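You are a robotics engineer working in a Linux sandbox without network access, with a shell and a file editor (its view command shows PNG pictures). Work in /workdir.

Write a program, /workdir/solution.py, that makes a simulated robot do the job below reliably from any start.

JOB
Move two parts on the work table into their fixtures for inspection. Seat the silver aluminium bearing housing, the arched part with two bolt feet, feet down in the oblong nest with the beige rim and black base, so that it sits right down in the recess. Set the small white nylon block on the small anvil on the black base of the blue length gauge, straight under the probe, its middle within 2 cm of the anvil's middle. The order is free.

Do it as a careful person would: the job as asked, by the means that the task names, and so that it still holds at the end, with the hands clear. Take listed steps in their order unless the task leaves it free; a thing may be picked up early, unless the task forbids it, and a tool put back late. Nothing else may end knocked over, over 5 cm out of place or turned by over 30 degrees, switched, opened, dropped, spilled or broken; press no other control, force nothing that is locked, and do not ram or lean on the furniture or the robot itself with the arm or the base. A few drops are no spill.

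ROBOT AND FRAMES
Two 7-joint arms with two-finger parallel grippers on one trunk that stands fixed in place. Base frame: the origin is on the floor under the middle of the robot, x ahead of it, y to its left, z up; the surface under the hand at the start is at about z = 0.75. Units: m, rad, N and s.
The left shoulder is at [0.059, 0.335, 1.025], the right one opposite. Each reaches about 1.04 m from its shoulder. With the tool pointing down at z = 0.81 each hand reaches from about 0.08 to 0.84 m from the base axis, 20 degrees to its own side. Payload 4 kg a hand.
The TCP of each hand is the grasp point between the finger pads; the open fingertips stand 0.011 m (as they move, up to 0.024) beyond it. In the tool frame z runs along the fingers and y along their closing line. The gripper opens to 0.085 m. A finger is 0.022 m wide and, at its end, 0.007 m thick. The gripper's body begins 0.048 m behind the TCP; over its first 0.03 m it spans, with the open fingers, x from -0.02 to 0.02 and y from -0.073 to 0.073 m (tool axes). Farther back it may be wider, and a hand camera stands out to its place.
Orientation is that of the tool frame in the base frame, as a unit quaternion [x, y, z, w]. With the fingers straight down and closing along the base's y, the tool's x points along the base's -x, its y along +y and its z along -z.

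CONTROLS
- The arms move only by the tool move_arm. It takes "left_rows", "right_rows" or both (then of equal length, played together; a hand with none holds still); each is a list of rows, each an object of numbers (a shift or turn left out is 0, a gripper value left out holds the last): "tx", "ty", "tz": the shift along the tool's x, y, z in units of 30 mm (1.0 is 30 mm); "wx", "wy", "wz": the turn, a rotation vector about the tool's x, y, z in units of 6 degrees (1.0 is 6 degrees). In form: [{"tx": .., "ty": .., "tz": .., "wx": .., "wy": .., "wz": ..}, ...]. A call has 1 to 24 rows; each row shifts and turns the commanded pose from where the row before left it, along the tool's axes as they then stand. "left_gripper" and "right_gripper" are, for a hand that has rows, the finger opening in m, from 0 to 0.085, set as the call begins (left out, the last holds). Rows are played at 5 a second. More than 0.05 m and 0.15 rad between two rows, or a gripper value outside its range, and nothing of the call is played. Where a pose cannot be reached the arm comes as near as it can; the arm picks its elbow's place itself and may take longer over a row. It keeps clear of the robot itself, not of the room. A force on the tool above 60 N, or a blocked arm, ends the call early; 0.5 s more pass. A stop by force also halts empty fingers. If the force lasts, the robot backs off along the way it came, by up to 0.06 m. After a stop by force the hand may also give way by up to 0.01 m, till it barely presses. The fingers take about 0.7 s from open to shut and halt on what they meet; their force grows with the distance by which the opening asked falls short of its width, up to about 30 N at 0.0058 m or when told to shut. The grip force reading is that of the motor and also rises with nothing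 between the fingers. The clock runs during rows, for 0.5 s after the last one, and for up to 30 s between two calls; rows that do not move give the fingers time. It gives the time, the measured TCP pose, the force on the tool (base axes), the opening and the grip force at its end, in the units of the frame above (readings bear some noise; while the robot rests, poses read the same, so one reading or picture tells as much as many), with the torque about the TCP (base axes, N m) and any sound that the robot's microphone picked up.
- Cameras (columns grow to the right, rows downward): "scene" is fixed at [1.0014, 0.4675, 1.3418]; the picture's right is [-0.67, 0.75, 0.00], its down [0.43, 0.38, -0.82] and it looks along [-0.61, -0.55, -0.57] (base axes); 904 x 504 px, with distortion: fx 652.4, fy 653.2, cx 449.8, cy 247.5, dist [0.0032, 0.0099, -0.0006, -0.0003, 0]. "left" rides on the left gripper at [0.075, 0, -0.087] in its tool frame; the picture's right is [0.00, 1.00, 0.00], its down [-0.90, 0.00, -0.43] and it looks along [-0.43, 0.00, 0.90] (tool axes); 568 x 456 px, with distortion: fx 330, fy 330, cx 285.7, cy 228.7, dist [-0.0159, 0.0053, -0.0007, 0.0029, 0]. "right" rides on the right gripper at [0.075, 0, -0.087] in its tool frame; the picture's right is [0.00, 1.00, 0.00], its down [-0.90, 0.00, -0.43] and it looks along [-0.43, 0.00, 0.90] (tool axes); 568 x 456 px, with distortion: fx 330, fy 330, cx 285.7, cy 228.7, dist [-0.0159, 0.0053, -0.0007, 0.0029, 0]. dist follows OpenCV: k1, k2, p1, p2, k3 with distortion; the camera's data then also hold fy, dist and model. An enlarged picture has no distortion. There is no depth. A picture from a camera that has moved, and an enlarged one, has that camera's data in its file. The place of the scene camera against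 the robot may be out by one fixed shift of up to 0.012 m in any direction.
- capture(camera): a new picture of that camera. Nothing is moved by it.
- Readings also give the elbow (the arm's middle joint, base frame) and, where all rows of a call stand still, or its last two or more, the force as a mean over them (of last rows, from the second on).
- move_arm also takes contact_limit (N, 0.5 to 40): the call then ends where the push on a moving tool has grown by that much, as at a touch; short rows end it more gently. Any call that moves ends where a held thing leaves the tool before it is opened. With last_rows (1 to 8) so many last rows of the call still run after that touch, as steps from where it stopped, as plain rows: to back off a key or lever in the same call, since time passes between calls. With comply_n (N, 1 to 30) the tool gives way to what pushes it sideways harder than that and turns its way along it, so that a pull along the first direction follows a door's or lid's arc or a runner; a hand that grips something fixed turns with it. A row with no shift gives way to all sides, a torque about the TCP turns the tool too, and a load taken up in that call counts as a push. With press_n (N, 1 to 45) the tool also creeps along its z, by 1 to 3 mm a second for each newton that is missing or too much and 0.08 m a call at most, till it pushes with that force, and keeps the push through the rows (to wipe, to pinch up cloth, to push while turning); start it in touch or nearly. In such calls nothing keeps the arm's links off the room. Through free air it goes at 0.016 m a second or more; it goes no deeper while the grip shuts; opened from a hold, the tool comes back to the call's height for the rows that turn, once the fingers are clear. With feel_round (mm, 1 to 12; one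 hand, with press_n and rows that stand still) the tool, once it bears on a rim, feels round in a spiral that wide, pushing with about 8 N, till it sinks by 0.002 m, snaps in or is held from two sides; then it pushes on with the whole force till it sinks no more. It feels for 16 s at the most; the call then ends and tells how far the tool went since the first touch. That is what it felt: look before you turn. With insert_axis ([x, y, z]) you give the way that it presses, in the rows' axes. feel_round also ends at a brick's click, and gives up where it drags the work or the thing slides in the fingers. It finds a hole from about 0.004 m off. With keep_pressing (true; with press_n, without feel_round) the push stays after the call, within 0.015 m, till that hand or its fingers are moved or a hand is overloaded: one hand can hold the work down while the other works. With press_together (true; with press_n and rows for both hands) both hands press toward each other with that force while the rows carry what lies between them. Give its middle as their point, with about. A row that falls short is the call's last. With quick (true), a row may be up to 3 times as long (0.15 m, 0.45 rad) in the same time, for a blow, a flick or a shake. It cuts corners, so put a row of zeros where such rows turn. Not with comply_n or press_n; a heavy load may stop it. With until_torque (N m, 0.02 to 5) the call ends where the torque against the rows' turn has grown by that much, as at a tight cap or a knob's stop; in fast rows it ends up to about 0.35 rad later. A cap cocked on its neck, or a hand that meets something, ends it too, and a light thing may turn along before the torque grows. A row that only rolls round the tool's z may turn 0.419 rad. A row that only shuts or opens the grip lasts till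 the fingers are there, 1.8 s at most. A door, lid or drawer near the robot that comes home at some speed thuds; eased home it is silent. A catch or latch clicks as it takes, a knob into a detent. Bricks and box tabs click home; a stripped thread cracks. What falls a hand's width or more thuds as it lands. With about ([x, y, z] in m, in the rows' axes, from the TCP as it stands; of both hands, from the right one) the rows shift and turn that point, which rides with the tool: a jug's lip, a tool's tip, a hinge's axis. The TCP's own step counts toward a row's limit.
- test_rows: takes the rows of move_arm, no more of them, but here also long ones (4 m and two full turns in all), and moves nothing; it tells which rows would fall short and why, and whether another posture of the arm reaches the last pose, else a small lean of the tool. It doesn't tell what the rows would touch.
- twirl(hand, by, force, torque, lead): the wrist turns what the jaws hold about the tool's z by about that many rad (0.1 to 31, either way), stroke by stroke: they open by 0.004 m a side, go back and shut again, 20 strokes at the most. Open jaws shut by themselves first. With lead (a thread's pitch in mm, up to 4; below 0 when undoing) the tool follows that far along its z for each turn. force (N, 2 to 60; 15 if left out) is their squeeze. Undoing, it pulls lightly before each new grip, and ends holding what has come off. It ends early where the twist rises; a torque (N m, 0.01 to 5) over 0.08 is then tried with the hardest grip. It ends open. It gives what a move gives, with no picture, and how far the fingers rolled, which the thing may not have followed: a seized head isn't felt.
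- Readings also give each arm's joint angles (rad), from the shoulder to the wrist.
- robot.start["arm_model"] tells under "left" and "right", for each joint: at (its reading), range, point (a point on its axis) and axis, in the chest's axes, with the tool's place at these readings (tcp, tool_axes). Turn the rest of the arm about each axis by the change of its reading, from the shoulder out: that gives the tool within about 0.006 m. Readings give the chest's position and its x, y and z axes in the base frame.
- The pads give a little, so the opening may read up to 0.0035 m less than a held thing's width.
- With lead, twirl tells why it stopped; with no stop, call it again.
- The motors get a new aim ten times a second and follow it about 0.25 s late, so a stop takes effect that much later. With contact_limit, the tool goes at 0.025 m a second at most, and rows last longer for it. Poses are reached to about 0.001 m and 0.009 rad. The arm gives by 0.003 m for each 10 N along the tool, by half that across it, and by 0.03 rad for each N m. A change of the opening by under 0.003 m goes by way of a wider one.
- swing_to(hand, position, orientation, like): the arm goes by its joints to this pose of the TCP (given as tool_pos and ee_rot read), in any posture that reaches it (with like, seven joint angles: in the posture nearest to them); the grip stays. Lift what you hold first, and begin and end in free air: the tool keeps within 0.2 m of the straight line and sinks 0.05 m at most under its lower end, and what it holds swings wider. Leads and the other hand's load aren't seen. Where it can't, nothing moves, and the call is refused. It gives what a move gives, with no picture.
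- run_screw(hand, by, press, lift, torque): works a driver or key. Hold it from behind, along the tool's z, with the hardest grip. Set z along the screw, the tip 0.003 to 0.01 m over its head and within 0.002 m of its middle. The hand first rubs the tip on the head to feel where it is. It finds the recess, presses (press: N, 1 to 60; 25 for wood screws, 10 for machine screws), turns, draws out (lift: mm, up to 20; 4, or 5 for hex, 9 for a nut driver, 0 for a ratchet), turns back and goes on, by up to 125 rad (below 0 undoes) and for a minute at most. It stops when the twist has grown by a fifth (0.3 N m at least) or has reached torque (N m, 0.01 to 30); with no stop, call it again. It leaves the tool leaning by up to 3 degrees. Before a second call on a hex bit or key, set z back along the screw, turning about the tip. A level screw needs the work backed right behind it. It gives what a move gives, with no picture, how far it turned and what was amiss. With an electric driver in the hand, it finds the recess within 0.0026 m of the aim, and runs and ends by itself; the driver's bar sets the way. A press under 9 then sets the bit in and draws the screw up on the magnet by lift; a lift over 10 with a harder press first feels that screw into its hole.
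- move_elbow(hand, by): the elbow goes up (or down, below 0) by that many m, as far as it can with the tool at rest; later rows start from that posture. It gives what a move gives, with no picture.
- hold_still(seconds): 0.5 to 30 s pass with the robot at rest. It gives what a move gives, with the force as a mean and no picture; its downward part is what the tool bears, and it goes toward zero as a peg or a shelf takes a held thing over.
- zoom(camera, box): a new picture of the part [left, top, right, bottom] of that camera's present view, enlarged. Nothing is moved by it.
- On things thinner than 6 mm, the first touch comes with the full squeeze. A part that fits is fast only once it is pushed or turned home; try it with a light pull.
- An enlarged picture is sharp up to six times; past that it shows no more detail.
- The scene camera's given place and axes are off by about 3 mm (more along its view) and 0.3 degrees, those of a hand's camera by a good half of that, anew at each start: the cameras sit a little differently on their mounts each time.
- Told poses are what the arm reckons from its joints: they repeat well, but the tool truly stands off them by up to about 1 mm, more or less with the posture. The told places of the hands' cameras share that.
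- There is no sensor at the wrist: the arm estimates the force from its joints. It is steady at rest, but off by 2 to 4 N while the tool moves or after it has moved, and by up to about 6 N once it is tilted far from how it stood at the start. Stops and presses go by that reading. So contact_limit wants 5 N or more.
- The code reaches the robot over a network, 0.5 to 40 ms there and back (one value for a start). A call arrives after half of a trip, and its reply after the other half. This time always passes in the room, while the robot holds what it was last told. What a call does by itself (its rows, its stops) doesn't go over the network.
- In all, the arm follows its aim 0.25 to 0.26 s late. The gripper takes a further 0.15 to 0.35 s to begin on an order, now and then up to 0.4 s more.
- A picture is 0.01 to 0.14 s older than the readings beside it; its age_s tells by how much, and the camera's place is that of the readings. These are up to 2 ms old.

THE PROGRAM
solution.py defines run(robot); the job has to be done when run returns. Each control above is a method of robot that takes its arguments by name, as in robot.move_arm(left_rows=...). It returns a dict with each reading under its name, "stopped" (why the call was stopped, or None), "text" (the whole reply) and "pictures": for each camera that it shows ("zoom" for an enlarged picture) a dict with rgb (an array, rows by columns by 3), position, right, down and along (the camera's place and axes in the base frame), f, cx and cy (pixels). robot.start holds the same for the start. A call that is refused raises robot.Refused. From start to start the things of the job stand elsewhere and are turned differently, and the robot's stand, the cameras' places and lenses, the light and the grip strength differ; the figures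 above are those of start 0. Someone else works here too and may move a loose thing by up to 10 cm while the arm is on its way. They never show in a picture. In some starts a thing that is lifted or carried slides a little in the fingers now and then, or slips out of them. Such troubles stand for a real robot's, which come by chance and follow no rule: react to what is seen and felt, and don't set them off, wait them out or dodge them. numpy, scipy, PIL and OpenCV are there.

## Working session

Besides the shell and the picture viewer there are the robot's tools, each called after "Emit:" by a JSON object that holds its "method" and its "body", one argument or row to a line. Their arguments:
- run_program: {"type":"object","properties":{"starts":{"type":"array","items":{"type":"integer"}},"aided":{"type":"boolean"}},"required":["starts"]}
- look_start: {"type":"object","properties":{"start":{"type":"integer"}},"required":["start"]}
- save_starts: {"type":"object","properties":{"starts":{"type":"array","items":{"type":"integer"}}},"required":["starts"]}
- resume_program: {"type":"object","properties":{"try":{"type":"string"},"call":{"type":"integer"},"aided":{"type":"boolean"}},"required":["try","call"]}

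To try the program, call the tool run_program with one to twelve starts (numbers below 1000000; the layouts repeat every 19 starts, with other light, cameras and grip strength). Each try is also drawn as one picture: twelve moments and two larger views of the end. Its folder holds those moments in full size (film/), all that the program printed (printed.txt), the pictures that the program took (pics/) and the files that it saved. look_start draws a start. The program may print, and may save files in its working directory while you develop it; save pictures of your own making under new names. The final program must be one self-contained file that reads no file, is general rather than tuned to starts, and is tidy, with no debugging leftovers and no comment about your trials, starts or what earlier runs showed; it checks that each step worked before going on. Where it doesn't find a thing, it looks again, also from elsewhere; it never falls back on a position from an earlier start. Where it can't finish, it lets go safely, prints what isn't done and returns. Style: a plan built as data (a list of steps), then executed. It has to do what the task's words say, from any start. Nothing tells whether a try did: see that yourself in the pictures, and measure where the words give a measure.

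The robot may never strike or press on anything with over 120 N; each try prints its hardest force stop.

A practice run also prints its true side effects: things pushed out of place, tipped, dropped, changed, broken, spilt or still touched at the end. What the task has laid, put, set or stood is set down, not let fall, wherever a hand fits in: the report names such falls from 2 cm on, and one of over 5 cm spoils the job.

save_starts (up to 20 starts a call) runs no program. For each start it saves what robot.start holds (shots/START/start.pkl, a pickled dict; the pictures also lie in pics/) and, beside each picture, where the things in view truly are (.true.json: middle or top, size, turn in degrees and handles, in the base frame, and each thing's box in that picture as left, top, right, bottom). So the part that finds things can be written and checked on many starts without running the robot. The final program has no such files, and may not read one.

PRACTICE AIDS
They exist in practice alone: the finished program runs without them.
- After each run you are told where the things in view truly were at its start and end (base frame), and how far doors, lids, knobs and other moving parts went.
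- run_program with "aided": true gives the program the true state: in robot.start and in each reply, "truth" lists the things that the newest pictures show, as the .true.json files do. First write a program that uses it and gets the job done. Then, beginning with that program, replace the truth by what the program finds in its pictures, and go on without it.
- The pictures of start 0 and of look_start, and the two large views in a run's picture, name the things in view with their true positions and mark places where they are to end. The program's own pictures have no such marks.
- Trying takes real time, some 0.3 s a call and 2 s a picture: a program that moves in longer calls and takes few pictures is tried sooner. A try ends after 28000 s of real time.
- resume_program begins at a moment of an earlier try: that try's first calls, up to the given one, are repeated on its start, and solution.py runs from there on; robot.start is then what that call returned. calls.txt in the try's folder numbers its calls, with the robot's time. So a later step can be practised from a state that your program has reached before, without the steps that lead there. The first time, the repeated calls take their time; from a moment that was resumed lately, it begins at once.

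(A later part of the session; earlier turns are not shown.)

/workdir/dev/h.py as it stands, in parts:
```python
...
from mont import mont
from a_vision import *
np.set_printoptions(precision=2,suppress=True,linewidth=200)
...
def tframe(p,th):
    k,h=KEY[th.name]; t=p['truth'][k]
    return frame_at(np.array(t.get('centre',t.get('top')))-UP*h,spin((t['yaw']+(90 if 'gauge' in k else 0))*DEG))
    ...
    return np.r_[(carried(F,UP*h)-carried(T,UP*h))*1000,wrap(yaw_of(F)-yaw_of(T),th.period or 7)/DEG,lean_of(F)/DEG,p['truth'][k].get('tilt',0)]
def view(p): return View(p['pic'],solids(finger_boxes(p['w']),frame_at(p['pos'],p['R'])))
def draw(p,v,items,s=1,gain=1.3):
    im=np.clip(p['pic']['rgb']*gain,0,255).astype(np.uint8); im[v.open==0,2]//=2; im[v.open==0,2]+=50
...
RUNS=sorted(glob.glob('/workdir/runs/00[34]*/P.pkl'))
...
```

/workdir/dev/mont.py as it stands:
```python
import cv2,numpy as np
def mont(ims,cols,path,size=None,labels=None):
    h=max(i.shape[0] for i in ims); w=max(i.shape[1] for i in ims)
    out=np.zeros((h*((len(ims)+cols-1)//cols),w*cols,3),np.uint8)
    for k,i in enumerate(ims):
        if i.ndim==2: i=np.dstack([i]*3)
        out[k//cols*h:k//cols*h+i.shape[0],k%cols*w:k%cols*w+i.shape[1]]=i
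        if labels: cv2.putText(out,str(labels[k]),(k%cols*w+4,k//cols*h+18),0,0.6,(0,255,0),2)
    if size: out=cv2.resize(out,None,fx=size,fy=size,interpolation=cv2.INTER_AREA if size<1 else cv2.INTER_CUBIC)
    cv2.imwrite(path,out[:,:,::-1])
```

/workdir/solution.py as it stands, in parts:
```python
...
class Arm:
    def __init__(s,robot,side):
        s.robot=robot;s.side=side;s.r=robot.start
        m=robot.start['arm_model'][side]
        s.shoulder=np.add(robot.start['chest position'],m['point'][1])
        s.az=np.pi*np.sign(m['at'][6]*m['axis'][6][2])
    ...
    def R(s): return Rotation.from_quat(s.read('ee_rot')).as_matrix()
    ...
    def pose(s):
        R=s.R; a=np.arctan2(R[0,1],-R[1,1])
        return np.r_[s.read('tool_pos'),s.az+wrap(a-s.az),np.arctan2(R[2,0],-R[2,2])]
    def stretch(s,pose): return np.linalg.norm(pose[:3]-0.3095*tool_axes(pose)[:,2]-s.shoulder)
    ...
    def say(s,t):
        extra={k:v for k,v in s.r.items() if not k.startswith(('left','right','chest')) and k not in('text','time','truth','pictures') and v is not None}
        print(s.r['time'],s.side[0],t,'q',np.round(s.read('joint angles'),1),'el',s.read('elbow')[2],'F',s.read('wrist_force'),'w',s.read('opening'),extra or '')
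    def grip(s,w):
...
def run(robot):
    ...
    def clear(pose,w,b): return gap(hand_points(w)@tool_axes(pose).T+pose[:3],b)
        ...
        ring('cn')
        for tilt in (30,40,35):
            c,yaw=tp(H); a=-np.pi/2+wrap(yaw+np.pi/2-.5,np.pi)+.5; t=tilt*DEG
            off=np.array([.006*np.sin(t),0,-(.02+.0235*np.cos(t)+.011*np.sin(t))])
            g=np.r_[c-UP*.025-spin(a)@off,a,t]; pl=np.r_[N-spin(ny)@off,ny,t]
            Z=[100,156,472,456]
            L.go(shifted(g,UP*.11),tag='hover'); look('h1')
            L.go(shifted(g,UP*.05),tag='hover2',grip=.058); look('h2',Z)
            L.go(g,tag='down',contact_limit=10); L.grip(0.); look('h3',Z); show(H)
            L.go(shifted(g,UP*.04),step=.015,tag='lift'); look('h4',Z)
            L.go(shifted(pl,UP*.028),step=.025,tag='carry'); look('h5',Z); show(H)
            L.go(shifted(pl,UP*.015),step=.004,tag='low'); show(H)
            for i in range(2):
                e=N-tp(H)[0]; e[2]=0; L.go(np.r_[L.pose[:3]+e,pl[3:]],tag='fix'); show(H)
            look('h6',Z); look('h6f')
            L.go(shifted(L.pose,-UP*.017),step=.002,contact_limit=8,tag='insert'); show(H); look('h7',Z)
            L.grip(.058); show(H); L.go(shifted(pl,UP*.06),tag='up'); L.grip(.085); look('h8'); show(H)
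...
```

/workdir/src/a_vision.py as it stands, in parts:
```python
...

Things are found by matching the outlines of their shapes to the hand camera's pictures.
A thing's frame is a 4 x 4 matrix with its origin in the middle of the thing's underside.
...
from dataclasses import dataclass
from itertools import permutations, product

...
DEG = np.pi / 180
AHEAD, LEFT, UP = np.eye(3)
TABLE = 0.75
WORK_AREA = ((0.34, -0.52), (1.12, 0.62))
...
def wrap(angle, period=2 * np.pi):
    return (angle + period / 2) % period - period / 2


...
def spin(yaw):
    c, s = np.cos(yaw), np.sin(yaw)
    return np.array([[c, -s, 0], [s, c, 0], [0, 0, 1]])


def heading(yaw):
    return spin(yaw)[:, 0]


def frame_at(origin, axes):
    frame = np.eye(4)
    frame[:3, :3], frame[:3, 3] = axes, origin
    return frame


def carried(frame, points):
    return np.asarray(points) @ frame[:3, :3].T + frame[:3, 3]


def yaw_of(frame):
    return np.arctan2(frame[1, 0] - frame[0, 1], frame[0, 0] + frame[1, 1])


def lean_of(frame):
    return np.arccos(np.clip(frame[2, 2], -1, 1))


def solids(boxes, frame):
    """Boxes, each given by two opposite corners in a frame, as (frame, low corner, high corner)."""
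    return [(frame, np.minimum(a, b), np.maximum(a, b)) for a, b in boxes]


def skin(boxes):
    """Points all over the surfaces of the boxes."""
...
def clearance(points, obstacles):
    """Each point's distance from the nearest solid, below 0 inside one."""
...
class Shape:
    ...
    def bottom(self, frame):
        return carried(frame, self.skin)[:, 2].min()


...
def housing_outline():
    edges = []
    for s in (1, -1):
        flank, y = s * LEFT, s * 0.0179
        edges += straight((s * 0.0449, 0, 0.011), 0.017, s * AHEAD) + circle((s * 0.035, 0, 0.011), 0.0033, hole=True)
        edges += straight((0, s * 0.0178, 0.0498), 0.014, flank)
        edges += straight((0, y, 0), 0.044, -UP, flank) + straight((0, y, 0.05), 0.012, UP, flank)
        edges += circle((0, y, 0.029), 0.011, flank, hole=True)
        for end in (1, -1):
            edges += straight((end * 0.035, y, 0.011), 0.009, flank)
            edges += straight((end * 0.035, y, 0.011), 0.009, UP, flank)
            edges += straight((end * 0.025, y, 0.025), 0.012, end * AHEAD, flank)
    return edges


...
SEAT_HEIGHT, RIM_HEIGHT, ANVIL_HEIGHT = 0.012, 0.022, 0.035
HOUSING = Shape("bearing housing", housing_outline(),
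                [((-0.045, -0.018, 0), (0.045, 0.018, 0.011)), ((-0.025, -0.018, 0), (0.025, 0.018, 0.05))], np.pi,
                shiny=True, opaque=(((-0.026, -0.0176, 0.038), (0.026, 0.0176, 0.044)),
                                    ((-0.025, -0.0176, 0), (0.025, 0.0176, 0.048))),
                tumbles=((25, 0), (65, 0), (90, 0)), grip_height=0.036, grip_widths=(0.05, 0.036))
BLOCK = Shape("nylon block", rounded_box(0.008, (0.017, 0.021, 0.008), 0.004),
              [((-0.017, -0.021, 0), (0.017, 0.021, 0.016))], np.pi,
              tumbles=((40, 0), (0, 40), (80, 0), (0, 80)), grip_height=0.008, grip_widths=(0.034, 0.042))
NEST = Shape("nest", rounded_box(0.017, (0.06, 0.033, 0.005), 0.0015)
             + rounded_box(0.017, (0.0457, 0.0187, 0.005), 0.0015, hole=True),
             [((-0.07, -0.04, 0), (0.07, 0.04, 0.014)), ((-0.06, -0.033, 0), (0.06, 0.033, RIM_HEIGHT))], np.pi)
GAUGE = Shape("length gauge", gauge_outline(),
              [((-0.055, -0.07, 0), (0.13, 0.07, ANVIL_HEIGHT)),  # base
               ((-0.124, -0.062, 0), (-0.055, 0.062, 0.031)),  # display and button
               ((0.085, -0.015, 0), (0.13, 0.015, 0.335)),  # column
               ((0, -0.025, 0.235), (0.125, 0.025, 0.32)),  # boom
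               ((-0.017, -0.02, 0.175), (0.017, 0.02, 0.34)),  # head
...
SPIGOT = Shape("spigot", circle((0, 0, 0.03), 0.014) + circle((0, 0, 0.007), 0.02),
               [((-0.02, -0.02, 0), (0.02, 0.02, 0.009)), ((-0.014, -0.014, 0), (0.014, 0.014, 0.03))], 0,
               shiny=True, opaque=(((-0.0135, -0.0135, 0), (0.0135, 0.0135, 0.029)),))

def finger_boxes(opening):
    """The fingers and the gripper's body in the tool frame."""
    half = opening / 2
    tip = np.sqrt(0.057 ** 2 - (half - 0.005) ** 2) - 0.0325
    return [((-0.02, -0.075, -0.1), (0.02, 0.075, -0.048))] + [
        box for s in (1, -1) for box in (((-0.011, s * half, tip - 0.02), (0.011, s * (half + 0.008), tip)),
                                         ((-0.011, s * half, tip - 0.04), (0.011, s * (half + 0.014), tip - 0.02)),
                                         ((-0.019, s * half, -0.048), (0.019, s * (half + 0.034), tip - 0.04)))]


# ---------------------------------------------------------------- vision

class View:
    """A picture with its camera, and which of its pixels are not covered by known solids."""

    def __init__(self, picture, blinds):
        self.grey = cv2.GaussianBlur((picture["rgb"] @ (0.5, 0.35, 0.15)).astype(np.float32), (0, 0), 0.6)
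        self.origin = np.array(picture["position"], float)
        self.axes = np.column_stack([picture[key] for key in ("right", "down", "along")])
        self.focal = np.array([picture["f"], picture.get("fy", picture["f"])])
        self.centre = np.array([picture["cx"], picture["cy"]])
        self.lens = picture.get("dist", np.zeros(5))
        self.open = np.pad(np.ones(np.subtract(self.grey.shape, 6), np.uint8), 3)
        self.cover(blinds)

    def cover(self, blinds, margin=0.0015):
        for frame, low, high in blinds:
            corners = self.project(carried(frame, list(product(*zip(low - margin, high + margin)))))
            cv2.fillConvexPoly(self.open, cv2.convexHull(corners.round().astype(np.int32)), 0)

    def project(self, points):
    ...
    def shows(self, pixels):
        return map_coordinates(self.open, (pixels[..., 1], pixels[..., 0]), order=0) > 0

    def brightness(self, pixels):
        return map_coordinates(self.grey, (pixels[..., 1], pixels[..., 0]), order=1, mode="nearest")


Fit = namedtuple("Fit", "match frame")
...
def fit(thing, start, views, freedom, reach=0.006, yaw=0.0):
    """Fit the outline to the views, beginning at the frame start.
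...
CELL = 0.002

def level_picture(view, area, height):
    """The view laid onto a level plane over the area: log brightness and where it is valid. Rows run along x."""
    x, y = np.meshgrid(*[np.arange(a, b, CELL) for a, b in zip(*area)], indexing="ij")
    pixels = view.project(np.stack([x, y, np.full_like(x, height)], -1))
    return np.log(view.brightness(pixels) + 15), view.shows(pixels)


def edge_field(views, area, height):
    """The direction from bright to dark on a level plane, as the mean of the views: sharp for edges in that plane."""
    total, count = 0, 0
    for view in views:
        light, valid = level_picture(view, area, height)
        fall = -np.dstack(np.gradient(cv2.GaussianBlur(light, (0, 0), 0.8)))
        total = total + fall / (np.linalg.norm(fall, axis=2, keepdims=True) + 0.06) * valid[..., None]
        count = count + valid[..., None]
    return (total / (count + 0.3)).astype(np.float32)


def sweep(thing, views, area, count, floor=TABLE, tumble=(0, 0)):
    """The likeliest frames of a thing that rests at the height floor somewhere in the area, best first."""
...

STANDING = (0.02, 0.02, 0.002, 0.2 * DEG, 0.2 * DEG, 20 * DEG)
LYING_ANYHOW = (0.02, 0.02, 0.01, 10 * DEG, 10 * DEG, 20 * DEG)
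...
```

View /workdir/dev/a.png

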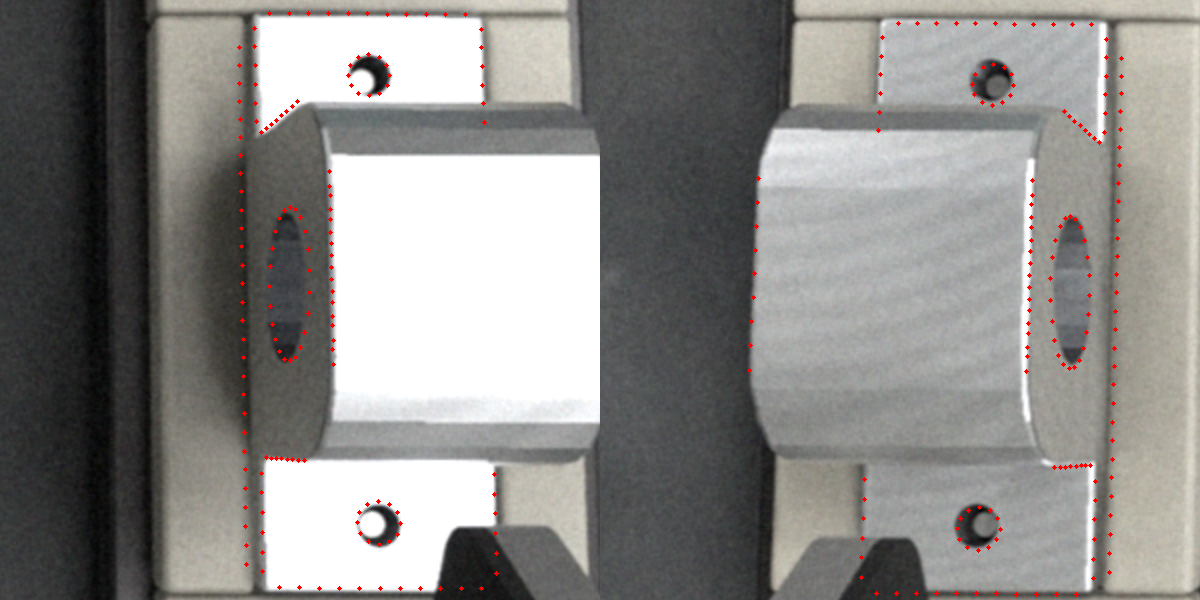

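```bash
cd /workdir; sed -i 's/circle((0, y, 0.029), 0.011, flank/circle((0, y, 0.028), 0.01, flank/' src/a_vision.py
python3 - <<'E'
s=open('/workdir/src/a_vision.py').read()
a=s.index("STANDING =")
s=s[:a]+'''# How far a fit may shift along x, y, z and turn about them.
STANDING = (0.02, 0.02, 0.002, 0.05 * DEG, 0.05 * DEG, 20 * DEG)
LYING_ANYHOW = (0.02, 0.02, 0.01, 10 * DEG, 10 * DEG, 20 * DEG)
IN_THE_FINGERS = (0.01, 0.003, 0.01, 0.2 * DEG, 8 * DEG, 2 * DEG)
NEARLY_KNOWN = (0.003, 0.003, 0.001, 0.1 * DEG, 0.1 * DEG, 2 * DEG)
GOOD_MATCH, FAIR_MATCH, FAINT_MATCH = 0.86, 0.72, 0.5


def best_fit(fits):
    return max(fits, key=lambda found: found.match, default=Fit(0.0, None))


def find_large_clutter(views, known):
    """Big bright things, such as the pallet and the control panel, as solids."""
    light, valid = map(np.array, zip(*[level_picture(view, WORK_AREA, TABLE + 0.025) for view in views]))
    darkest = np.where(valid, light, np.inf).min(0)
    bright = valid.any(0) & (darkest > np.median(light[valid]) + 0.35)
    bright &= clearance(level_grid(WORK_AREA, TABLE), known) > 0.005
    bright = cv2.morphologyEx(bright.astype(np.uint8), cv2.MORPH_OPEN, np.ones((3, 3)))
    found = []
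    for contour in cv2.findContours(bright.T.copy(), cv2.RETR_EXTERNAL, cv2.CHAIN_APPROX_SIMPLE)[0]:
        if cv2.contourArea(contour) * CELL ** 2 > 0.006:
            middle, size, angle = cv2.minAreaRect(contour)
            x, y = np.multiply(size, CELL / 2) + 0.003
            frame = frame_at(np.r_[np.multiply(middle, CELL) + WORK_AREA[0], TABLE], spin(angle * DEG))
            found += solids([((-x, -y, 0), (x, y, 0.027)), ((0.03 - x, 0.03 - y, 0), (x - 0.03, y - 0.03, 0.055))], frame)
    return found


def find_spigots(views, known):
    found = []
    for start in sweep(SPIGOT, views, WORK_AREA, 120):
        if clearance(start[:3, 3], known + found) > 0.012:
            match, frame = fit(SPIGOT, start, views, STANDING, reach=0.003)
            if match > FAINT_MATCH:
                found += solids(SPIGOT.boxes, stood(frame))
    return found


def find_part(part, views, area, others, expected=None):
    """The frame of a loose part, however it lies on the table or on other things; None if it isn't seen."""
    def possible(frame):
        points = carried(frame, part.skin)
        height, gap = points[:, 2].min() - TABLE, clearance(points, others).min()
        return height > -0.006 and min(height, gap) < 0.008 and clearance(part.middle(frame), others) > -0.004

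    def rounds():
        if expected is not None:
            yield [expected]
        for rise in (0, SEAT_HEIGHT, RIM_HEIGHT, ANVIL_HEIGHT):
            yield sweep(part, views, area, 5, TABLE + rise)
        for tumble in part.tumbles:
            yield sweep(part, views, area, 5, tumble=tumble)

    best = Fit(0.0, None)
    for starts in rounds():
        fits = [fit(part, start, views, LYING_ANYHOW) for start in starts]
        best = best_fit([best] + [found for found in fits if possible(found.frame)])
        if best.match > GOOD_MATCH:
            break
    if best.match < FAIR_MATCH:
        return None
    on_table = lean_of(best.frame) < 6 * DEG and best.frame[2, 3] < TABLE + 0.003
    return stood(best.frame) if on_table else best.frame
'''
s=s.replace('''def solids(boxes''','''def stood(frame):
    """The frame set upright on the table."""
    return frame_at(np.r_[frame[:2, 3], TABLE], spin(yaw_of(frame)))


def solids(boxes''')
s=s.replace('''def lean_of(frame):
    return np.arccos(np.clip(frame[2, 2], -1, 1))
''','''def lean_of(frame):
    return np.arccos(np.clip(frame[2, 2], -1, 1))


def pitch_of(frame, azimuth):
    """How far the frame leans in the way that a hand with this azimuth tilts."""
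    return np.arctan2(-frame[:3, 2] @ heading(azimuth), frame[2, 2])
''')
a=s.index("def level_picture"); b=s.index("def edge_field")
s=s[:a]+'''def level_grid(area, height):
    x, y = np.meshgrid(*[np.arange(a, b, CELL) for a, b in zip(*area)], indexing="ij")
    return np.stack([x, y, np.full_like(x, height)], -1)


def level_picture(view, area, height):
    """The view laid onto a level plane over the area: its log brightness, and where that is valid."""
    pixels = view.project(level_grid(area, height))
    return np.log(view.brightness(pixels) + 15), view.shows(pixels)


'''+s[b:]
a=s.index("def finger_boxes"); b=s.index("# ---------------------------------------------------------------- vision")
s=s[:a]+s[b:]
s=s.replace("from itertools import","from functools import lru_cache\nfrom itertools import")
open('/workdir/src/a_vision.py','w').write(s)
E
cat > src/b_motion.py <<'E'


# ---------------------------------------------------------------- arms

WIDE = 0.085
READY_POSE = np.array([0.55, 0.1, 1.1, -20 * DEG, 30 * DEG])  # of the left hand; the right one's is mirrored
READY_JOINTS = np.array([0.4, 0.2, 0, 1.6, 0, 0.8, 0])
PARKED_PLACE = np.array([0.33, 0.45, 1.08])


class Setback(Exception):
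    """A step did not work out."""


def tool_frame(pose):
    ahead, c, s = heading(pose[3]), np.cos(pose[4]), np.sin(pose[4])
    return frame_at(pose[:3], np.column_stack([ahead * c + UP * s, np.cross(ahead, UP), ahead * s - UP * c]))


def shifted(pose, shift):
    return np.r_[pose[:3] + shift, pose[3:]]


def between(poses, step, turn):
    """The poses along a path after its first, at most step (m) and turn (rad) apart."""
    path = []
    for a, b in zip(poses, poses[1:]):
        count = int(max(np.linalg.norm((b - a)[:3]) / step, np.linalg.norm((b - a)[3:]) / turn)) + 1
        path += list(np.linspace(a, b, count + 1)[1:])
    return path


def gripper_boxes(opening):
    """The gripper's body, fingers and links in the tool frame."""
    half = opening / 2
    tip = np.sqrt(0.057 ** 2 - (half - 0.005) ** 2) - 0.0325
    boxes = [((-0.02, -0.075, -0.1), (0.02, 0.075, -0.05))]
    for s in (1, -1):
        boxes += [((-0.011, s * half, tip - 0.02), (0.011, s * (half + 0.01), tip)),
                  ((-0.011, s * half, tip - 0.04), (0.011, s * (half + 0.015), tip - 0.02)),
                  ((-0.019, s * half, -0.05), (0.019, s * (half + 0.034), tip - 0.04))]
    return boxes


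@lru_cache
def hand_skin(opening):
    camera = [((0.064, -0.022, -0.115), (0.087, 0.022, -0.09)), ((0.08, -0.022, -0.105), (0.097, 0.022, -0.086))]
    body = [((-0.054, -0.018, -0.12), (-0.03, 0.018, -0.084)), ((0.04, -0.046, -0.168), (0.076, 0.046, -0.14))]
    wrist = [radius * heading(angle) + z * UP for angle in np.arange(12) * 30 * DEG
             for z in np.arange(-0.36, -0.09, 0.02) for radius in [0.04 if z > -0.25 else 0.053]]
    return np.vstack([skin(gripper_boxes(opening) + camera + body), wrist])


class Arm:
    def __init__(self, robot, side):
        self.robot, self.side, self.reply = robot, side, robot.start
        model = robot.start["arm_model"][side]
        self.shoulder = np.add(robot.start["chest position"], model["point"][1])
        self.mirror = 1 if side == "left" else -1
        # The azimuth is counted on through whole turns, so that the last joint unwinds the way it is wound.
        self.azimuth = np.pi * np.sign(model["at"][6] * model["axis"][6][2])

    def read(self, name):
        return np.array(self.reply[f"{self.side}_{name}"])

    @property
    def frame(self):
        return frame_at(self.read("tool_pos"), Rotation.from_quat(self.read("ee_rot")).as_matrix())

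    @property
    def pose(self):
        frame = self.frame
        azimuth = self.azimuth + wrap(np.arctan2(frame[0, 1], -frame[1, 1]) - self.azimuth)
        return np.r_[frame[:3, 3], azimuth, np.arctan2(frame[2, 0], -frame[2, 2])]

    @property
    def opening(self):
        return min(round(float(self.read("opening")), 3), WIDE)

    def bearing(self, point):
        return np.arctan2(point[1] - self.shoulder[1], point[0] - self.shoulder[0])

    def spans(self, pose):
        """Whether the arm is long enough for the pose, and its wrist not turned too far aside."""
        wrist = carried(tool_frame(pose), -0.3095 * UP)
        return np.linalg.norm(wrist - self.shoulder) < 0.722 and abs(pose[3] - self.bearing(pose)) < 110 * DEG

    def rows(self, goals, step, turn):
        rows, last = [], self.frame
        for pose in between([self.pose, *goals], step, turn):
            move, last = np.linalg.inv(last) @ tool_frame(pose), tool_frame(pose)
            values = np.r_[move[:3, 3] / 0.03, Rotation.from_matrix(move[:3, :3]).as_rotvec() / (6 * DEG)]
            rows.append(dict(zip(("tx", "ty", "tz", "wx", "wy", "wz"), values.tolist())))
        return rows

    def move(self, goals, step=0.035, touch=None, opening=None):
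        """Go through the poses. With touch (N), stop at such a push; tell whether that happened."""
        options = {"contact_limit": touch, f"{self.side}_gripper": opening}
        options = {name: value for name, value in options.items() if value is not None}
        rows = self.rows(goals, step, 0.13) + [{}]
        for first in range(0, len(rows), 20):
            self.reply = self.robot.move_arm(**{f"{self.side}_rows": rows[first:first + 20]}, **options)
            self.azimuth = self.pose[3]
            stopped = self.reply["stopped"]
            if stopped and touch and "left the tool" not in stopped:
                return True
            if stopped:
                raise Setback(stopped)
        miss = np.abs(self.frame - tool_frame(goals[-1]))
        if miss[:3, 3].max() > 0.008 or miss.max() > 3 * DEG:
            raise Setback("the arm fell short")
        return False

    def set_opening(self, opening):
        self.reply = self.robot.move_arm(**{f"{self.side}_rows": [{}] * 3, f"{self.side}_gripper": opening})

    @property
    def ready_pose(self):
        return READY_POSE * (1, self.mirror, 1, self.mirror, 1)

    @property
    def twisted(self):
        return abs(self.read("joint angles")[4]) > 1.2

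    def untwist(self):
        """At the ready pose, take the posture with a straight forearm."""
        frame = tool_frame(self.ready_pose)
        self.reply = self.robot.swing_to(hand=self.side, position=frame[:3, 3].tolist(),
                                         orientation=Rotation.from_matrix(frame[:3, :3]).as_quat().tolist(),
                                         like=np.r_[self.mirror * READY_JOINTS[0], READY_JOINTS[1:]].tolist())


# ---------------------------------------------------------------- what is known of the work table

class Job:
    def __init__(self, robot):
        self.robot = robot
        self.main_arm, self.spare_arm = Arm(robot, "left"), Arm(robot, "right")
        self.arm = self.main_arm
        self.depth_error = {"left": 0.0, "right": 0.0}  # how far each camera sits ahead of its told place
        self.frames, self.clutter, self.surveys = {}, [], 0
        self.part = None  # the part being worked on
        self.grasp = None
        self.failed_grasps = []
        self.hold = None  # the part's frame in the tool frame, while it is held

    def obstacles(self, without=None):
        return self.clutter + [solid for thing, frame in self.frames.items() if thing is not without
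                               for solid in solids(thing.boxes, frame)]

    def room(self, poses, opening, without=None):
        """The least distance between the hand and the things on the table at these poses."""
        points = np.array([carried(tool_frame(pose), hand_skin(opening)) for pose in poses])
        return clearance(points, self.obstacles(without)).min()

    def look(self, box=None, mask_fingers=True):
        side = self.arm.side
        if box:
            view = View(self.robot.zoom(camera=side, box=box)["pictures"]["zoom"])
        else:
            view = View(self.robot.capture(camera=side)["pictures"][side])
        view.origin += view.axes[:, 2] * self.depth_error[side]
        if mask_fingers:
            view.cover(solids(gripper_boxes(self.arm.opening), self.arm.frame))
        return view

    def travel(self, goal, opening=WIDE):
        """Take the empty hand to the goal by the shortest of a few ways that is clear."""
        def ways_out(pose):
            back, high = -0.13 * heading(pose[3]), max(1.15 - pose[2], 0) * UP
            return [[], [shifted(pose, 0.07 * UP)], [shifted(pose, back + 0.05 * UP)], [shifted(pose, high)],
                    [shifted(pose, back + 0.05 * UP), shifted(pose, back + high)]]

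        start = self.arm.pose
        margin = min(0.025, self.room([start, goal], opening) - 0.002)
        paths = [[start, *a, *b[::-1], goal] for a, b in product(ways_out(start), ways_out(goal))]
        for path in sorted(paths, key=lambda path: np.linalg.norm(np.diff(path, axis=0)[:, :3], axis=1).sum()):
            if all(map(self.arm.spans, path[1:-1])) and self.room(between(path, 0.02, 0.1), opening) > margin:
                return self.arm.move(path[1:], opening=opening)
        raise Setback("there is no clear way for the hand")

    def use(self, arm):
        """Work with this arm from now on, with the other one out of its way."""
        if arm is not self.arm:
            self.travel(self.arm.ready_pose)
            self.travel(np.r_[PARKED_PLACE * (1, self.arm.mirror, 1), 0, 0])
            self.arm = arm
            self.travel(arm.ready_pose)

    @property
    def held(self):
        return self.arm.frame @ self.hold

    def pose_for(self, point, azimuth, tilt):
        """The hand pose at which the held part stands on the point."""
        frame = tool_frame(np.r_[0, 0, 0, azimuth, tilt]) @ self.hold
        return np.r_[point - np.r_[frame[:2, 3], self.part.bottom(frame)], azimuth, tilt]

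    def level_tilt(self):
        """The hand's tilt at which the held part is upright."""
        pose = self.arm.pose
        return pose[4] - pitch_of(self.held, pose[3])


# ---------------------------------------------------------------- steps: looking

SURVEY_PLACES = ((0.48, 0.26), (0.72, 0.26), (0.7, 0.0), (0.48, -0.1))
SURVEY_SHIFTS = ((0, 0), (-0.07, -0.09), (-0.04, 0.09))


def park_spare_arm(job):
    arm = job.spare_arm
    parked = np.r_[PARKED_PLACE * (1, arm.mirror, 1), 0.8 * arm.pose[3], 0]
    arm.move([shifted(arm.pose, (-0.05, 0, 0.03)), parked])


def survey(job):
    """Look over the whole table, each time from other places, and note where everything stands."""
    job.use(job.main_arm)
    shift, views = SURVEY_SHIFTS[job.surveys % len(SURVEY_SHIFTS)], []
    job.surveys += 1
    if not job.frames:
        job.arm.move([np.r_[job.arm.pose[:2], 1.14, job.arm.pose[3:]]])
    for place in np.add(SURVEY_PLACES, shift):
        job.travel(np.r_[place, 1.15, 0.6 * job.arm.bearing(place), 32 * DEG])
        views.append(job.look())
    for fixture in (NEST, GAUGE):
        if fixture not in job.frames:
            match, frame = best_fit(fit(fixture, start, views, STANDING) for start in sweep(fixture, views, WORK_AREA, 4))
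            if match < FAIR_MATCH:
                raise Setback(f"the {fixture.name} was not found")
            job.frames[fixture] = stood(frame)
            if fixture is NEST:
                # The nest stands on the table, so its apparent height tells how far the camera is off along its view.
                job.depth_error[job.arm.side] = frame[2, 3] - TABLE
                for view in views:
                    view.origin += view.axes[:, 2] * (frame[2, 3] - TABLE)
    job.clutter = []
    job.clutter = find_large_clutter(views, job.obstacles())
    for part in (HOUSING, BLOCK):
        frame = find_part(part, views, WORK_AREA, job.obstacles(part), job.frames.get(part))
        if frame is not None:
            job.frames[part] = frame
    job.clutter += find_spigots(views, job.obstacles())


def viewpoints(job, point):
    """Two clear poses, well apart, from which the camera looks at the point."""
    options = []
    for tilt, turn, aside, distance in product((30, 40, 50, 60), (0, -30, 30), (-0.06, 0.06, -0.13, 0.13), (0.24, 0.3)):
        azimuth = job.arm.bearing(point) + turn * DEG
        in_view = (0.075 - 0.38 * distance, aside, 0.92 * distance - 0.087)
        pose = np.r_[0, 0, 0, azimuth, tilt * DEG]
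        pose[:3] = point - carried(tool_frame(pose), in_view)
        options.append((tilt / 10 + abs(turn) / 20 + 20 * abs(aside) + 10 * distance, pose))
    poses = []
    for _, pose in sorted(options, key=lambda option: option[0]):
        apart = all(np.linalg.norm((pose - other)[:3]) > 0.09 for other in poses)
        if len(poses) < 2 and apart and job.arm.spans(pose) and job.room([pose], WIDE) > 0.025:
            poses.append(pose)
    return sorted(poses, key=lambda pose: np.linalg.norm((pose - job.arm.pose)[:3]))


def locate(job):
    """Look closely at where the part was last seen, or else all over the table. Gives the close views."""
    part = job.part
    job.use(job.main_arm)
    if job.arm.twisted:
        job.travel(job.arm.ready_pose)
        job.arm.untwist()
    for search_table in (False, True):
        if search_table:
            survey(job)
        if part in job.frames:
            middle, views = part.middle(job.frames[part]), []
            for pose in viewpoints(job, middle):
                job.travel(pose)
                views.append(job.look())
            area = (middle[:2] - 0.16, middle[:2] + 0.16)
            frame = find_part(part, views, area, job.obstacles(part), job.frames[part]) if views else None
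            if frame is not None:
                job.frames[part] = frame
                return views
    raise Setback(f"the {part.name} was not found")


def offset_in(job, fixture):
    """Locate the part, and give its frame in the fixture's, both as the same pictures show them."""
    views = locate(job)
    for view in views:
        view.cover(solids(job.part.boxes, job.frames[job.part]))
    match, frame = fit(fixture, job.frames[fixture], views, NEARLY_KNOWN, reach=0.005)
    return np.linalg.inv(frame if match > FAIR_MATCH else job.frames[fixture]) @ job.frames[job.part]


def block_is_on_anvil(job):
    offset = offset_in(job, GAUGE)
    return np.hypot(*offset[:2, 3]) < 0.013 and abs(offset[2, 3] - ANVIL_HEIGHT) < 0.006 and lean_of(offset) < 15 * DEG


def housing_is_seated(job):
    offset = offset_in(job, NEST)
    return np.hypot(*offset[:2, 3]) < 0.004 and abs(offset[2, 3] - SEAT_HEIGHT) < 0.003 and lean_of(offset) < 3.5 * DEG


# ---------------------------------------------------------------- steps: picking up

Grasp = namedtuple("Grasp", "cost arm pose width opening")
# The hand's tilts (degrees) at which a part can go to its fixture, best first. The block's let the camera
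# pass the gauge's head; the housing's show both of its feet.
DELIVERY_TILTS = {BLOCK: (60, 64), HOUSING: (30, 35, 25, 40)}
HOVER = 0.05
CARRY_HEIGHT = TABLE + 0.044


def grasp_options(job):
    part, frame = job.part, job.frames[job.part]
    middle = part.middle(frame)
    for arm, axis, side, skew in product((job.main_arm, job.spare_arm), (0, 1), (1, -1), (0, 8, -8, 16, -16, 24, -24)):
        closing, bearing, width = frame[:3, axis], arm.bearing(middle), part.grip_widths[axis]
        aside = wrap(np.arctan2(closing[1], closing[0]) + (90 * side + skew) * DEG - bearing)
        azimuth, pitch = bearing + aside, pitch_of(frame, bearing + aside) / DEG
        if abs(closing[2]) > 0.6 or abs(aside) > 110 * DEG:
            continue
        # A grasp that doesn't suit the fixture serves to stand the part upright on a free patch of the table.
        tilts = [(8 + abs(tilt - 30) / 30 + max(0, abs(tilt - pitch - 15) - 47), tilt) for tilt in (0, 15, 30, 45, 60, 64)]
        if arm is job.main_arm and (part is BLOCK or axis == 1):
            tilts += [(rank, tilt + pitch) for rank, tilt in enumerate(DELIVERY_TILTS[part]) if 0 <= tilt + pitch < 65]
        for (cost, tilt), along, rise, play in product(tilts, (0, -0.006, 0.006), (0, 0.003, 0.006), (0.022, 0.012)):
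            pose = np.r_[middle + along * heading(azimuth), azimuth, tilt * DEG]
            pose[:3] = carried(tool_frame(pose), -0.0115 * UP)
            lowest = carried(tool_frame(pose), hand_skin(width))[:, 2].min()
            pose[2] += rise + max(0, max(TABLE, part.bottom(frame)) + 0.003 - lowest)
            cost += abs(aside) + (skew / 10) ** 2 + 150 * abs(along) + 8 * rise / part.grip_height + 100 * (0.022 - play)
            cost += 5 * abs(closing[2]) + 4 * sum(np.allclose(pose, failed, atol=0.02) for failed in job.failed_grasps)
            opening = min(round(width + play + 0.0003 * abs(skew) + 0.02 * abs(closing[2]), 3), WIDE)
            yield Grasp(cost, arm, pose, width, opening)


def choose_grasp(job):
    options = sorted(grasp_options(job), key=lambda grasp: grasp.cost)
    for margin, grasp in product((0.006, 0.0), options):
        way = [shifted(grasp.pose, rise * UP) for rise in (0, HOVER / 2, HOVER)]
        if all(grasp.arm.spans(pose) and job.room([pose], grasp.opening, job.part) > margin for pose in way):
            job.grasp = grasp
            return
    raise Setback(f"there is no room to grasp the {job.part.name}")


def track(job, reach):
    """Check that the part still lies where it did; gives how far off it now looks."""
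    before = job.frames[job.part]
    match, frame = fit(job.part, before, [job.look()], NEARLY_KNOWN, reach)
    if match < FAINT_MATCH or abs(wrap(yaw_of(frame @ np.linalg.inv(before)))) > 8 * DEG:
        raise Setback(f"the {job.part.name} is no longer where it was")
    shift = (frame - before)[:3, 3] * (1, 1, 0)
    job.frames[job.part] = frame_at(before[:3, 3] + shift, before[:3, :3])
    return shift


def approach(job):
    grasp = job.grasp
    job.use(grasp.arm)
    job.failed_grasps.append(grasp.pose)
    job.travel(shifted(grasp.pose, HOVER * UP), grasp.opening)
    pose = shifted(grasp.pose, track(job, 0.006))
    if job.arm.move([shifted(pose, HOVER * 0.8 * UP), pose], touch=10) and job.arm.pose[2] > pose[2] + 0.003:
        raise Setback("the fingers met something on the way down")
    track(job, 0.003)


def check_grip(job):
    if abs(job.arm.opening - job.grasp.width) > 0.004:
        raise Setback(f"the fingers don't hold the {job.part.name} by its sides")


def grip(job):
    """Shut the fingers, which square the part up and draw it to their middle."""
    job.arm.set_opening(0.0)
    check_grip(job)
    job.failed_grasps.pop()
    hold = np.linalg.inv(job.arm.frame) @ job.frames[job.part]
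    closing = hold[:3, np.abs(hold[1, :3]).argmax()]
    axes = Rotation.align_vectors([LEFT * np.sign(closing[1])], [closing])[0].as_matrix() @ hold[:3, :3]
    job.hold = frame_at(job.part.middle(hold) * (1, 0, 1) - axes[:, 2] * job.part.grip_height, axes)
    measure_hold(job)


def measure_hold(job, view=None):
    """See how the part sits in the fingers; gives how far its middle has slid."""
    check_grip(job)
    part, held, azimuth = job.part, job.held, job.arm.pose[3]
    view = view or job.look(mask_fingers=False)
    found = fit(part, held, [view], NEARLY_KNOWN, 0.004)
    if found.match < GOOD_MATCH:
        fits = []
        for ahead, down, pitch in product((0, -0.008, 0.008), (0, 0.009, 0.018), (0, -14, 14)):
            axes = Rotation.from_rotvec(pitch * DEG * job.arm.frame[:3, 1]).as_matrix() @ held[:3, :3]
            origin = part.middle(held) + ahead * heading(azimuth) - down * UP - axes[:, 2] * part.grip_height
            fits.append(fit(part, frame_at(origin, axes), [view], IN_THE_FINGERS, 0.005, azimuth))
        if best_fit(fits).match > found.match + 0.06:
            found = best_fit(fits)
    if found.match < FAINT_MATCH:
        raise Setback(f"the {part.name} can't be made out between the fingers")
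    job.hold = np.linalg.inv(job.arm.frame) @ found.frame
    job.frames[part] = found.frame
    return np.linalg.norm(part.middle(found.frame) - part.middle(held))


def lift(job):
    rise = max(CARRY_HEIGHT - job.part.bottom(job.held), 0.01)
    job.arm.move([shifted(job.arm.pose, rise * UP)], step=0.015)
    measure_hold(job)


# ---------------------------------------------------------------- steps: carrying and setting down

def carry(job, endings):
    """Carry the part on to one of the endings (lists of poses), over bare table as far as there is any."""
    start, routes = job.arm.pose, []
    others = job.obstacles(job.part)
    outline = carried(job.hold, job.part.skin[job.part.skin[:, 2] == 0])
    for rank, ending in enumerate(endings):
        halfway = (start + ending[0]) / 2
        for aside in product((0, -0.06, 0.06, -0.12, 0.12), repeat=2):
            path = [start, shifted(halfway, (*aside, 0)), *ending]
            if all(map(job.arm.spans, path[1:])):
                poses = between(path, 0.015, 0.2)
                shadow = np.array([carried(tool_frame(pose), outline) for pose in poses]) * (1, 1, 0) + TABLE * UP
                nearness = np.clip(1 - clearance(shadow, others).min(1) / 0.02, 0, 1)
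                length = np.linalg.norm(np.diff([start, *poses], axis=0)[:, :3], axis=1)
                routes.append((0.1 * rank + length @ (1 + 10 * nearness), path, poses))
    for _, path, poses in sorted(routes, key=lambda route: route[0]):
        load = np.array([carried(tool_frame(pose) @ job.hold, job.part.skin) for pose in poses])
        if job.room(poses, job.arm.opening, job.part) > 0.004 and clearance(load, others).min() > 0.002:
            job.arm.move(path[1:], step=0.025)
            return measure_hold(job)
    raise Setback(f"there is no clear way for the {job.part.name}")


def lower(job, pose):
    """Go down until the held part touches what it is to stand on, as it should at the pose."""
    for _ in range(3):
        touched = job.arm.move([shifted(pose, -0.007 * UP)], step=0.003, touch=6)
        if not touched or job.arm.pose[2] < pose[2] + 0.005:
            return
        if measure_hold(job) > 0.002 and job.part.bottom(job.held) < job.part.bottom(tool_frame(pose) @ job.hold) + 0.02:
            return
    raise Setback(f"the {job.part.name} met something on the way down")


def release(job):
    """Open the fingers a little and raise them clear of the part."""
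    if job.hold is not None:
        job.frames[job.part], job.hold = job.held, None
    job.arm.set_opening(job.grasp.opening)
    job.arm.move([shifted(job.arm.pose, HOVER * UP)], step=0.02)


def put_aside(job):
    """Stand the held part on a free patch of the table, from where it is easy to grasp anew."""
    others, gauge = job.obstacles(job.part), job.frames[GAUGE]
    tilt, options = np.clip(job.level_tilt(), -32 * DEG, 62 * DEG), []
    for x, y in product(np.arange(-0.2, 0.21, 0.025), np.arange(0.12, 0.5, 0.025)):
        spot = carried(gauge, (x, y, 0))
        bearing = job.main_arm.bearing(spot)
        regrasp = np.r_[spot + (job.part.grip_height + 0.012) * UP, bearing, DELIVERY_TILTS[job.part][0] * DEG]
        if clearance(spot, others) < 0.065 or not job.main_arm.spans(regrasp):
            continue
        cost = np.linalg.norm(spot - job.held[:3, 3]) + (job.room([regrasp], WIDE, job.part) < 0.012)
        for turn in (0, -45, 45, -90, 90):
            pose = job.pose_for(spot, job.arm.bearing(spot) + turn * DEG, tilt)
            if job.arm.spans(shifted(pose, HOVER * UP)) and job.room([pose], WIDE, job.part) > 0.008:
                options.append((cost + abs(turn) / 300, shifted(pose, (CARRY_HEIGHT - TABLE) * UP)))
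                break
    carry(job, [[pose] for _, pose in sorted(options, key=lambda option: option[0])[:4]])
    lower(job, job.pose_for(np.r_[job.held[:2, 3], TABLE], *job.arm.pose[3:]))
    release(job)


def pose_at_anvil(job):
    """A pose that sets the held block on the anvil with the hand clear of the gauge, and the one beside the gauge."""
    gauge = job.frames[GAUGE]
    anvil = carried(gauge, ANVIL_HEIGHT * UP)
    for short, turn, tilt in product((0, 0.005), (5, 20, -10), DELIVERY_TILTS[BLOCK]):
        azimuth = job.arm.bearing(anvil) + turn * DEG
        pose = job.pose_for(anvil - short * heading(azimuth), azimuth, tilt * DEG)
        way = [shifted(pose, 0.01 * UP + 0.115 * gauge[:3, 1] + 0.01 * gauge[:3, 0]), shifted(pose, 0.01 * UP), pose]
        poses = between([*way, shifted(pose, HOVER * UP)], 0.01, 1)
        upper_parts = [(frame, low, high) for frame, low, high in solids(GAUGE.boxes, gauge) if high[2] > ANVIL_HEIGHT]
        hand = np.array([carried(tool_frame(pose), hand_skin(job.grasp.opening)) for pose in poses])
        if (job.arm is job.main_arm and abs(tilt * DEG - job.level_tilt()) < 22 * DEG and all(map(job.arm.spans, poses))
                and clearance(hand, upper_parts).min() > 0.008):
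            return way
    raise Setback("the block has to be grasped anew to pass under the probe")


def carry_to_gauge(job):
    carry(job, [pose_at_anvil(job)[:1]])


def set_on_anvil(job):
    beside, above, _ = pose_at_anvil(job)
    if job.arm.move([beside, above], touch=10):
        job.arm.move([shifted(beside, 0.005 * UP)], step=0.015)
        raise Setback("the hand met something on its way under the probe")
    measure_hold(job)
    lower(job, pose_at_anvil(job)[-1])


def pose_at_nest(job, nest):
    """The pose at which the held housing sits in the nest."""
    seat, pose = carried(nest, SEAT_HEIGHT * UP), job.arm.pose
    bearing = job.arm.bearing(seat)
    azimuth = bearing + wrap(pose[3] + yaw_of(nest) - yaw_of(job.held) - bearing, np.pi)
    seated = job.pose_for(seat, azimuth, job.level_tilt())
    if (job.arm is not job.main_arm or job.grasp.width != HOUSING.grip_widths[1] or abs(seated[4] - 32 * DEG) > 14 * DEG
            or not job.arm.spans(shifted(seated, HOVER * UP))):
        raise Setback("the housing has to be grasped anew to go into the nest")
    return seated


def carry_to_nest(job):
    """Come in lengthwise if there is room: the housing then is never half over the rim's side."""
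    above = shifted(pose_at_nest(job, job.frames[NEST]), (CARRY_HEIGHT - TABLE - SEAT_HEIGHT) * UP)
    carry(job, [[shifted(above, -run_up * heading(above[3])), above] for run_up in (0.115, 0.08, 0.04)] + [[above]])


def seat_in_nest(job):
    """Line the housing up with the recess, both seen in one picture, and let it down until it stands on the floor."""
    pressed = False
    for attempt in range(16):
        view = job.look(box=[100, 125, 472, 425], mask_fingers=False)
        measure_hold(job, view)
        view.cover(solids(HOUSING.boxes, job.held) + solids(gripper_boxes(job.arm.opening), job.arm.frame))
        match, nest = fit(NEST, job.frames[NEST], [view], NEARLY_KNOWN, reach=0.005)
        if match < FAIR_MATCH:
            raise Setback("the nest can't be made out under the housing")
        job.frames[NEST] = stood(nest)
        seated = pose_at_nest(job, nest)
        miss = job.arm.pose - seated
        in_recess = miss[2] < RIM_HEIGHT - SEAT_HEIGHT - 0.003 and abs(miss[4]) < 3 * DEG
        if pressed and in_recess and miss[2] < 0.003:
            return
        lined_up = np.hypot(*miss[:2]) + 0.03 * abs(miss[3]) < 0.0004 + 0.00003 * attempt and miss[2] < 0.016
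        pressed = not pressed and (in_recess or lined_up)
        if pressed:
            job.arm.move([shifted(job.arm.pose, -(miss[2] + 0.003) * UP)], step=0.002, touch=8)
        else:
            job.arm.move([shifted(seated, 0.0135 * UP)], step=0.004, touch=10)
    raise Setback("the housing did not go down into the recess")


def recover(job):
    """After a setback: set down whatever is held, and get the fingers clear."""
    arm = job.arm
    if job.hold is not None and abs(arm.opening - job.grasp.width) <= 0.004:
        try:
            return put_aside(job)
        except (Setback, job.robot.Refused) as why:
            print(f"  while setting it aside: {why}")
    if job.hold is not None and arm.opening > 0.01:
        arm.move([shifted(arm.pose, (TABLE - job.part.bottom(job.held)) * UP)], step=0.003, touch=6)
    if job.grasp and arm.pose[2] < CARRY_HEIGHT + 2 * HOVER:
        release(job)


def withdraw(job):
    job.travel(job.arm.ready_pose)


def hand_is_clear(job):
    return job.hold is None and job.arm.pose[2] > READY_POSE[2] - 0.02


def fixtures_are_known(job):
    return NEST in job.frames and GAUGE in job.frames


# ---------------------------------------------------------------- the plan

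Task = namedtuple("Task", "goal part steps is_done attempts")
PICK_UP = [choose_grasp, approach, grip, lift]
PLACE_BLOCK = Task("set the nylon block on the anvil", BLOCK,
                   PICK_UP + [carry_to_gauge, set_on_anvil, release], block_is_on_anvil, 15)
SEAT_HOUSING = Task("seat the bearing housing in the nest", HOUSING,
                    PICK_UP + [carry_to_nest, seat_in_nest, release], housing_is_seated, 15)
PLAN = [
    Task("find the nest and the gauge", None, [park_spare_arm, survey], fixtures_are_known, 3),
    PLACE_BLOCK,
    SEAT_HOUSING,
    # Both are looked at once more, and put right if need be.
    PLACE_BLOCK,
    SEAT_HOUSING,
    Task("take the hand clear", None, [withdraw], hand_is_clear, 2),
]


def execute(job, task):
    """Run the task's steps until its check finds it done, or the attempts are used up."""
    job.part, job.grasp, job.failed_grasps = task.part, None, []
    for attempts_left in range(task.attempts, -1, -1):
        try:
            if task.is_done(job):
                return True
            for step in task.steps if attempts_left else []:
                step(job)
        except (Setback, job.robot.Refused) as why:
            print(f"Trying to {task.goal}: {why}")
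            try:
                recover(job)
            except (Setback, job.robot.Refused) as why:
                print(f"  while letting go: {why}")
    return False


def run(robot):
    job, done = Job(robot), {}
    for task in PLAN:
        done[task.goal] = (task.part is None or fixtures_are_known(job)) and execute(job, task)
    for goal, worked in done.items():
        print("Done:" if worked else "NOT done:", goal)
E
python3 - <<'E'
s=open('/workdir/src/a_vision.py').read()+open('/workdir/src/b_motion.py').read()
s=s.replace("def __init__(self, picture, blinds):","def __init__(self, picture):").replace("        self.cover(blinds)\n","")
open('/workdir/src/main.py','w').write(s)
h=open('/workdir/dev/h.py').read().replace('from a_vision','from main')
h=h.replace("def view(p): return View(p['pic'],solids(finger_boxes(p['w']),frame_at(p['pos'],p['R'])))","def view(p):\n    v=View(p['pic']); v.cover(solids(gripper_boxes(p['w']),frame_at(p['pos'],p['R']))); return v")
open('/workdir/dev/h.py','w').write(h)
E
rm src/a_vision.py src/b_motion.py
cat > dev/debug_tail.py <<'E'


# ======== development wrapper ========
import pickle, sys, time as _time, traceback
_run=run; _LOG=[]; _P=[]; _T={}; _J=[]; _t=[0]
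np.set_printoptions(precision=3,suppress=True,linewidth=220)
def _who():
    f=sys._getframe(2); n=[]
    while f and f.f_code.co_name not in('execute','_dev'):
        if not f.f_code.co_name.startswith(('_','<')) and f.f_code.co_name not in('move','look','run'): n.append(f.f_code.co_name)
        f=f.f_back
    return '/'.join(n[::-1][:4])
def _log(*a): _LOG.append(f'{_t[0]:6.1f} '+' '.join(map(str,a)))
_KEY={'nylon block':('white nylon block',.008),'bearing housing':('aluminium bearing housing',.025),'nest':('housing nest_top',.012),'length gauge':('gauge anvil_top',.035)}
def _fr(th,F):
    if F is None: return 'None'
    k,h=_KEY[th.name]; c=carried(F,UP*h); s=f'{th.name[:7]} {c} yaw {yaw_of(F)/DEG:.1f} lean {lean_of(F)/DEG:.1f}'
    if k in _T: t=_T[k]; s+=f" ERR {((c-t.get('centre',t.get('top')))*1000).round(1)} truelean {t.get('tilt')}"
    return s
class _Proxy:
    def __init__(s,r): s._r=r; s.start=r.start; s.Refused=r.Refused
    def __getattr__(s,name):
        def _call(**kw):
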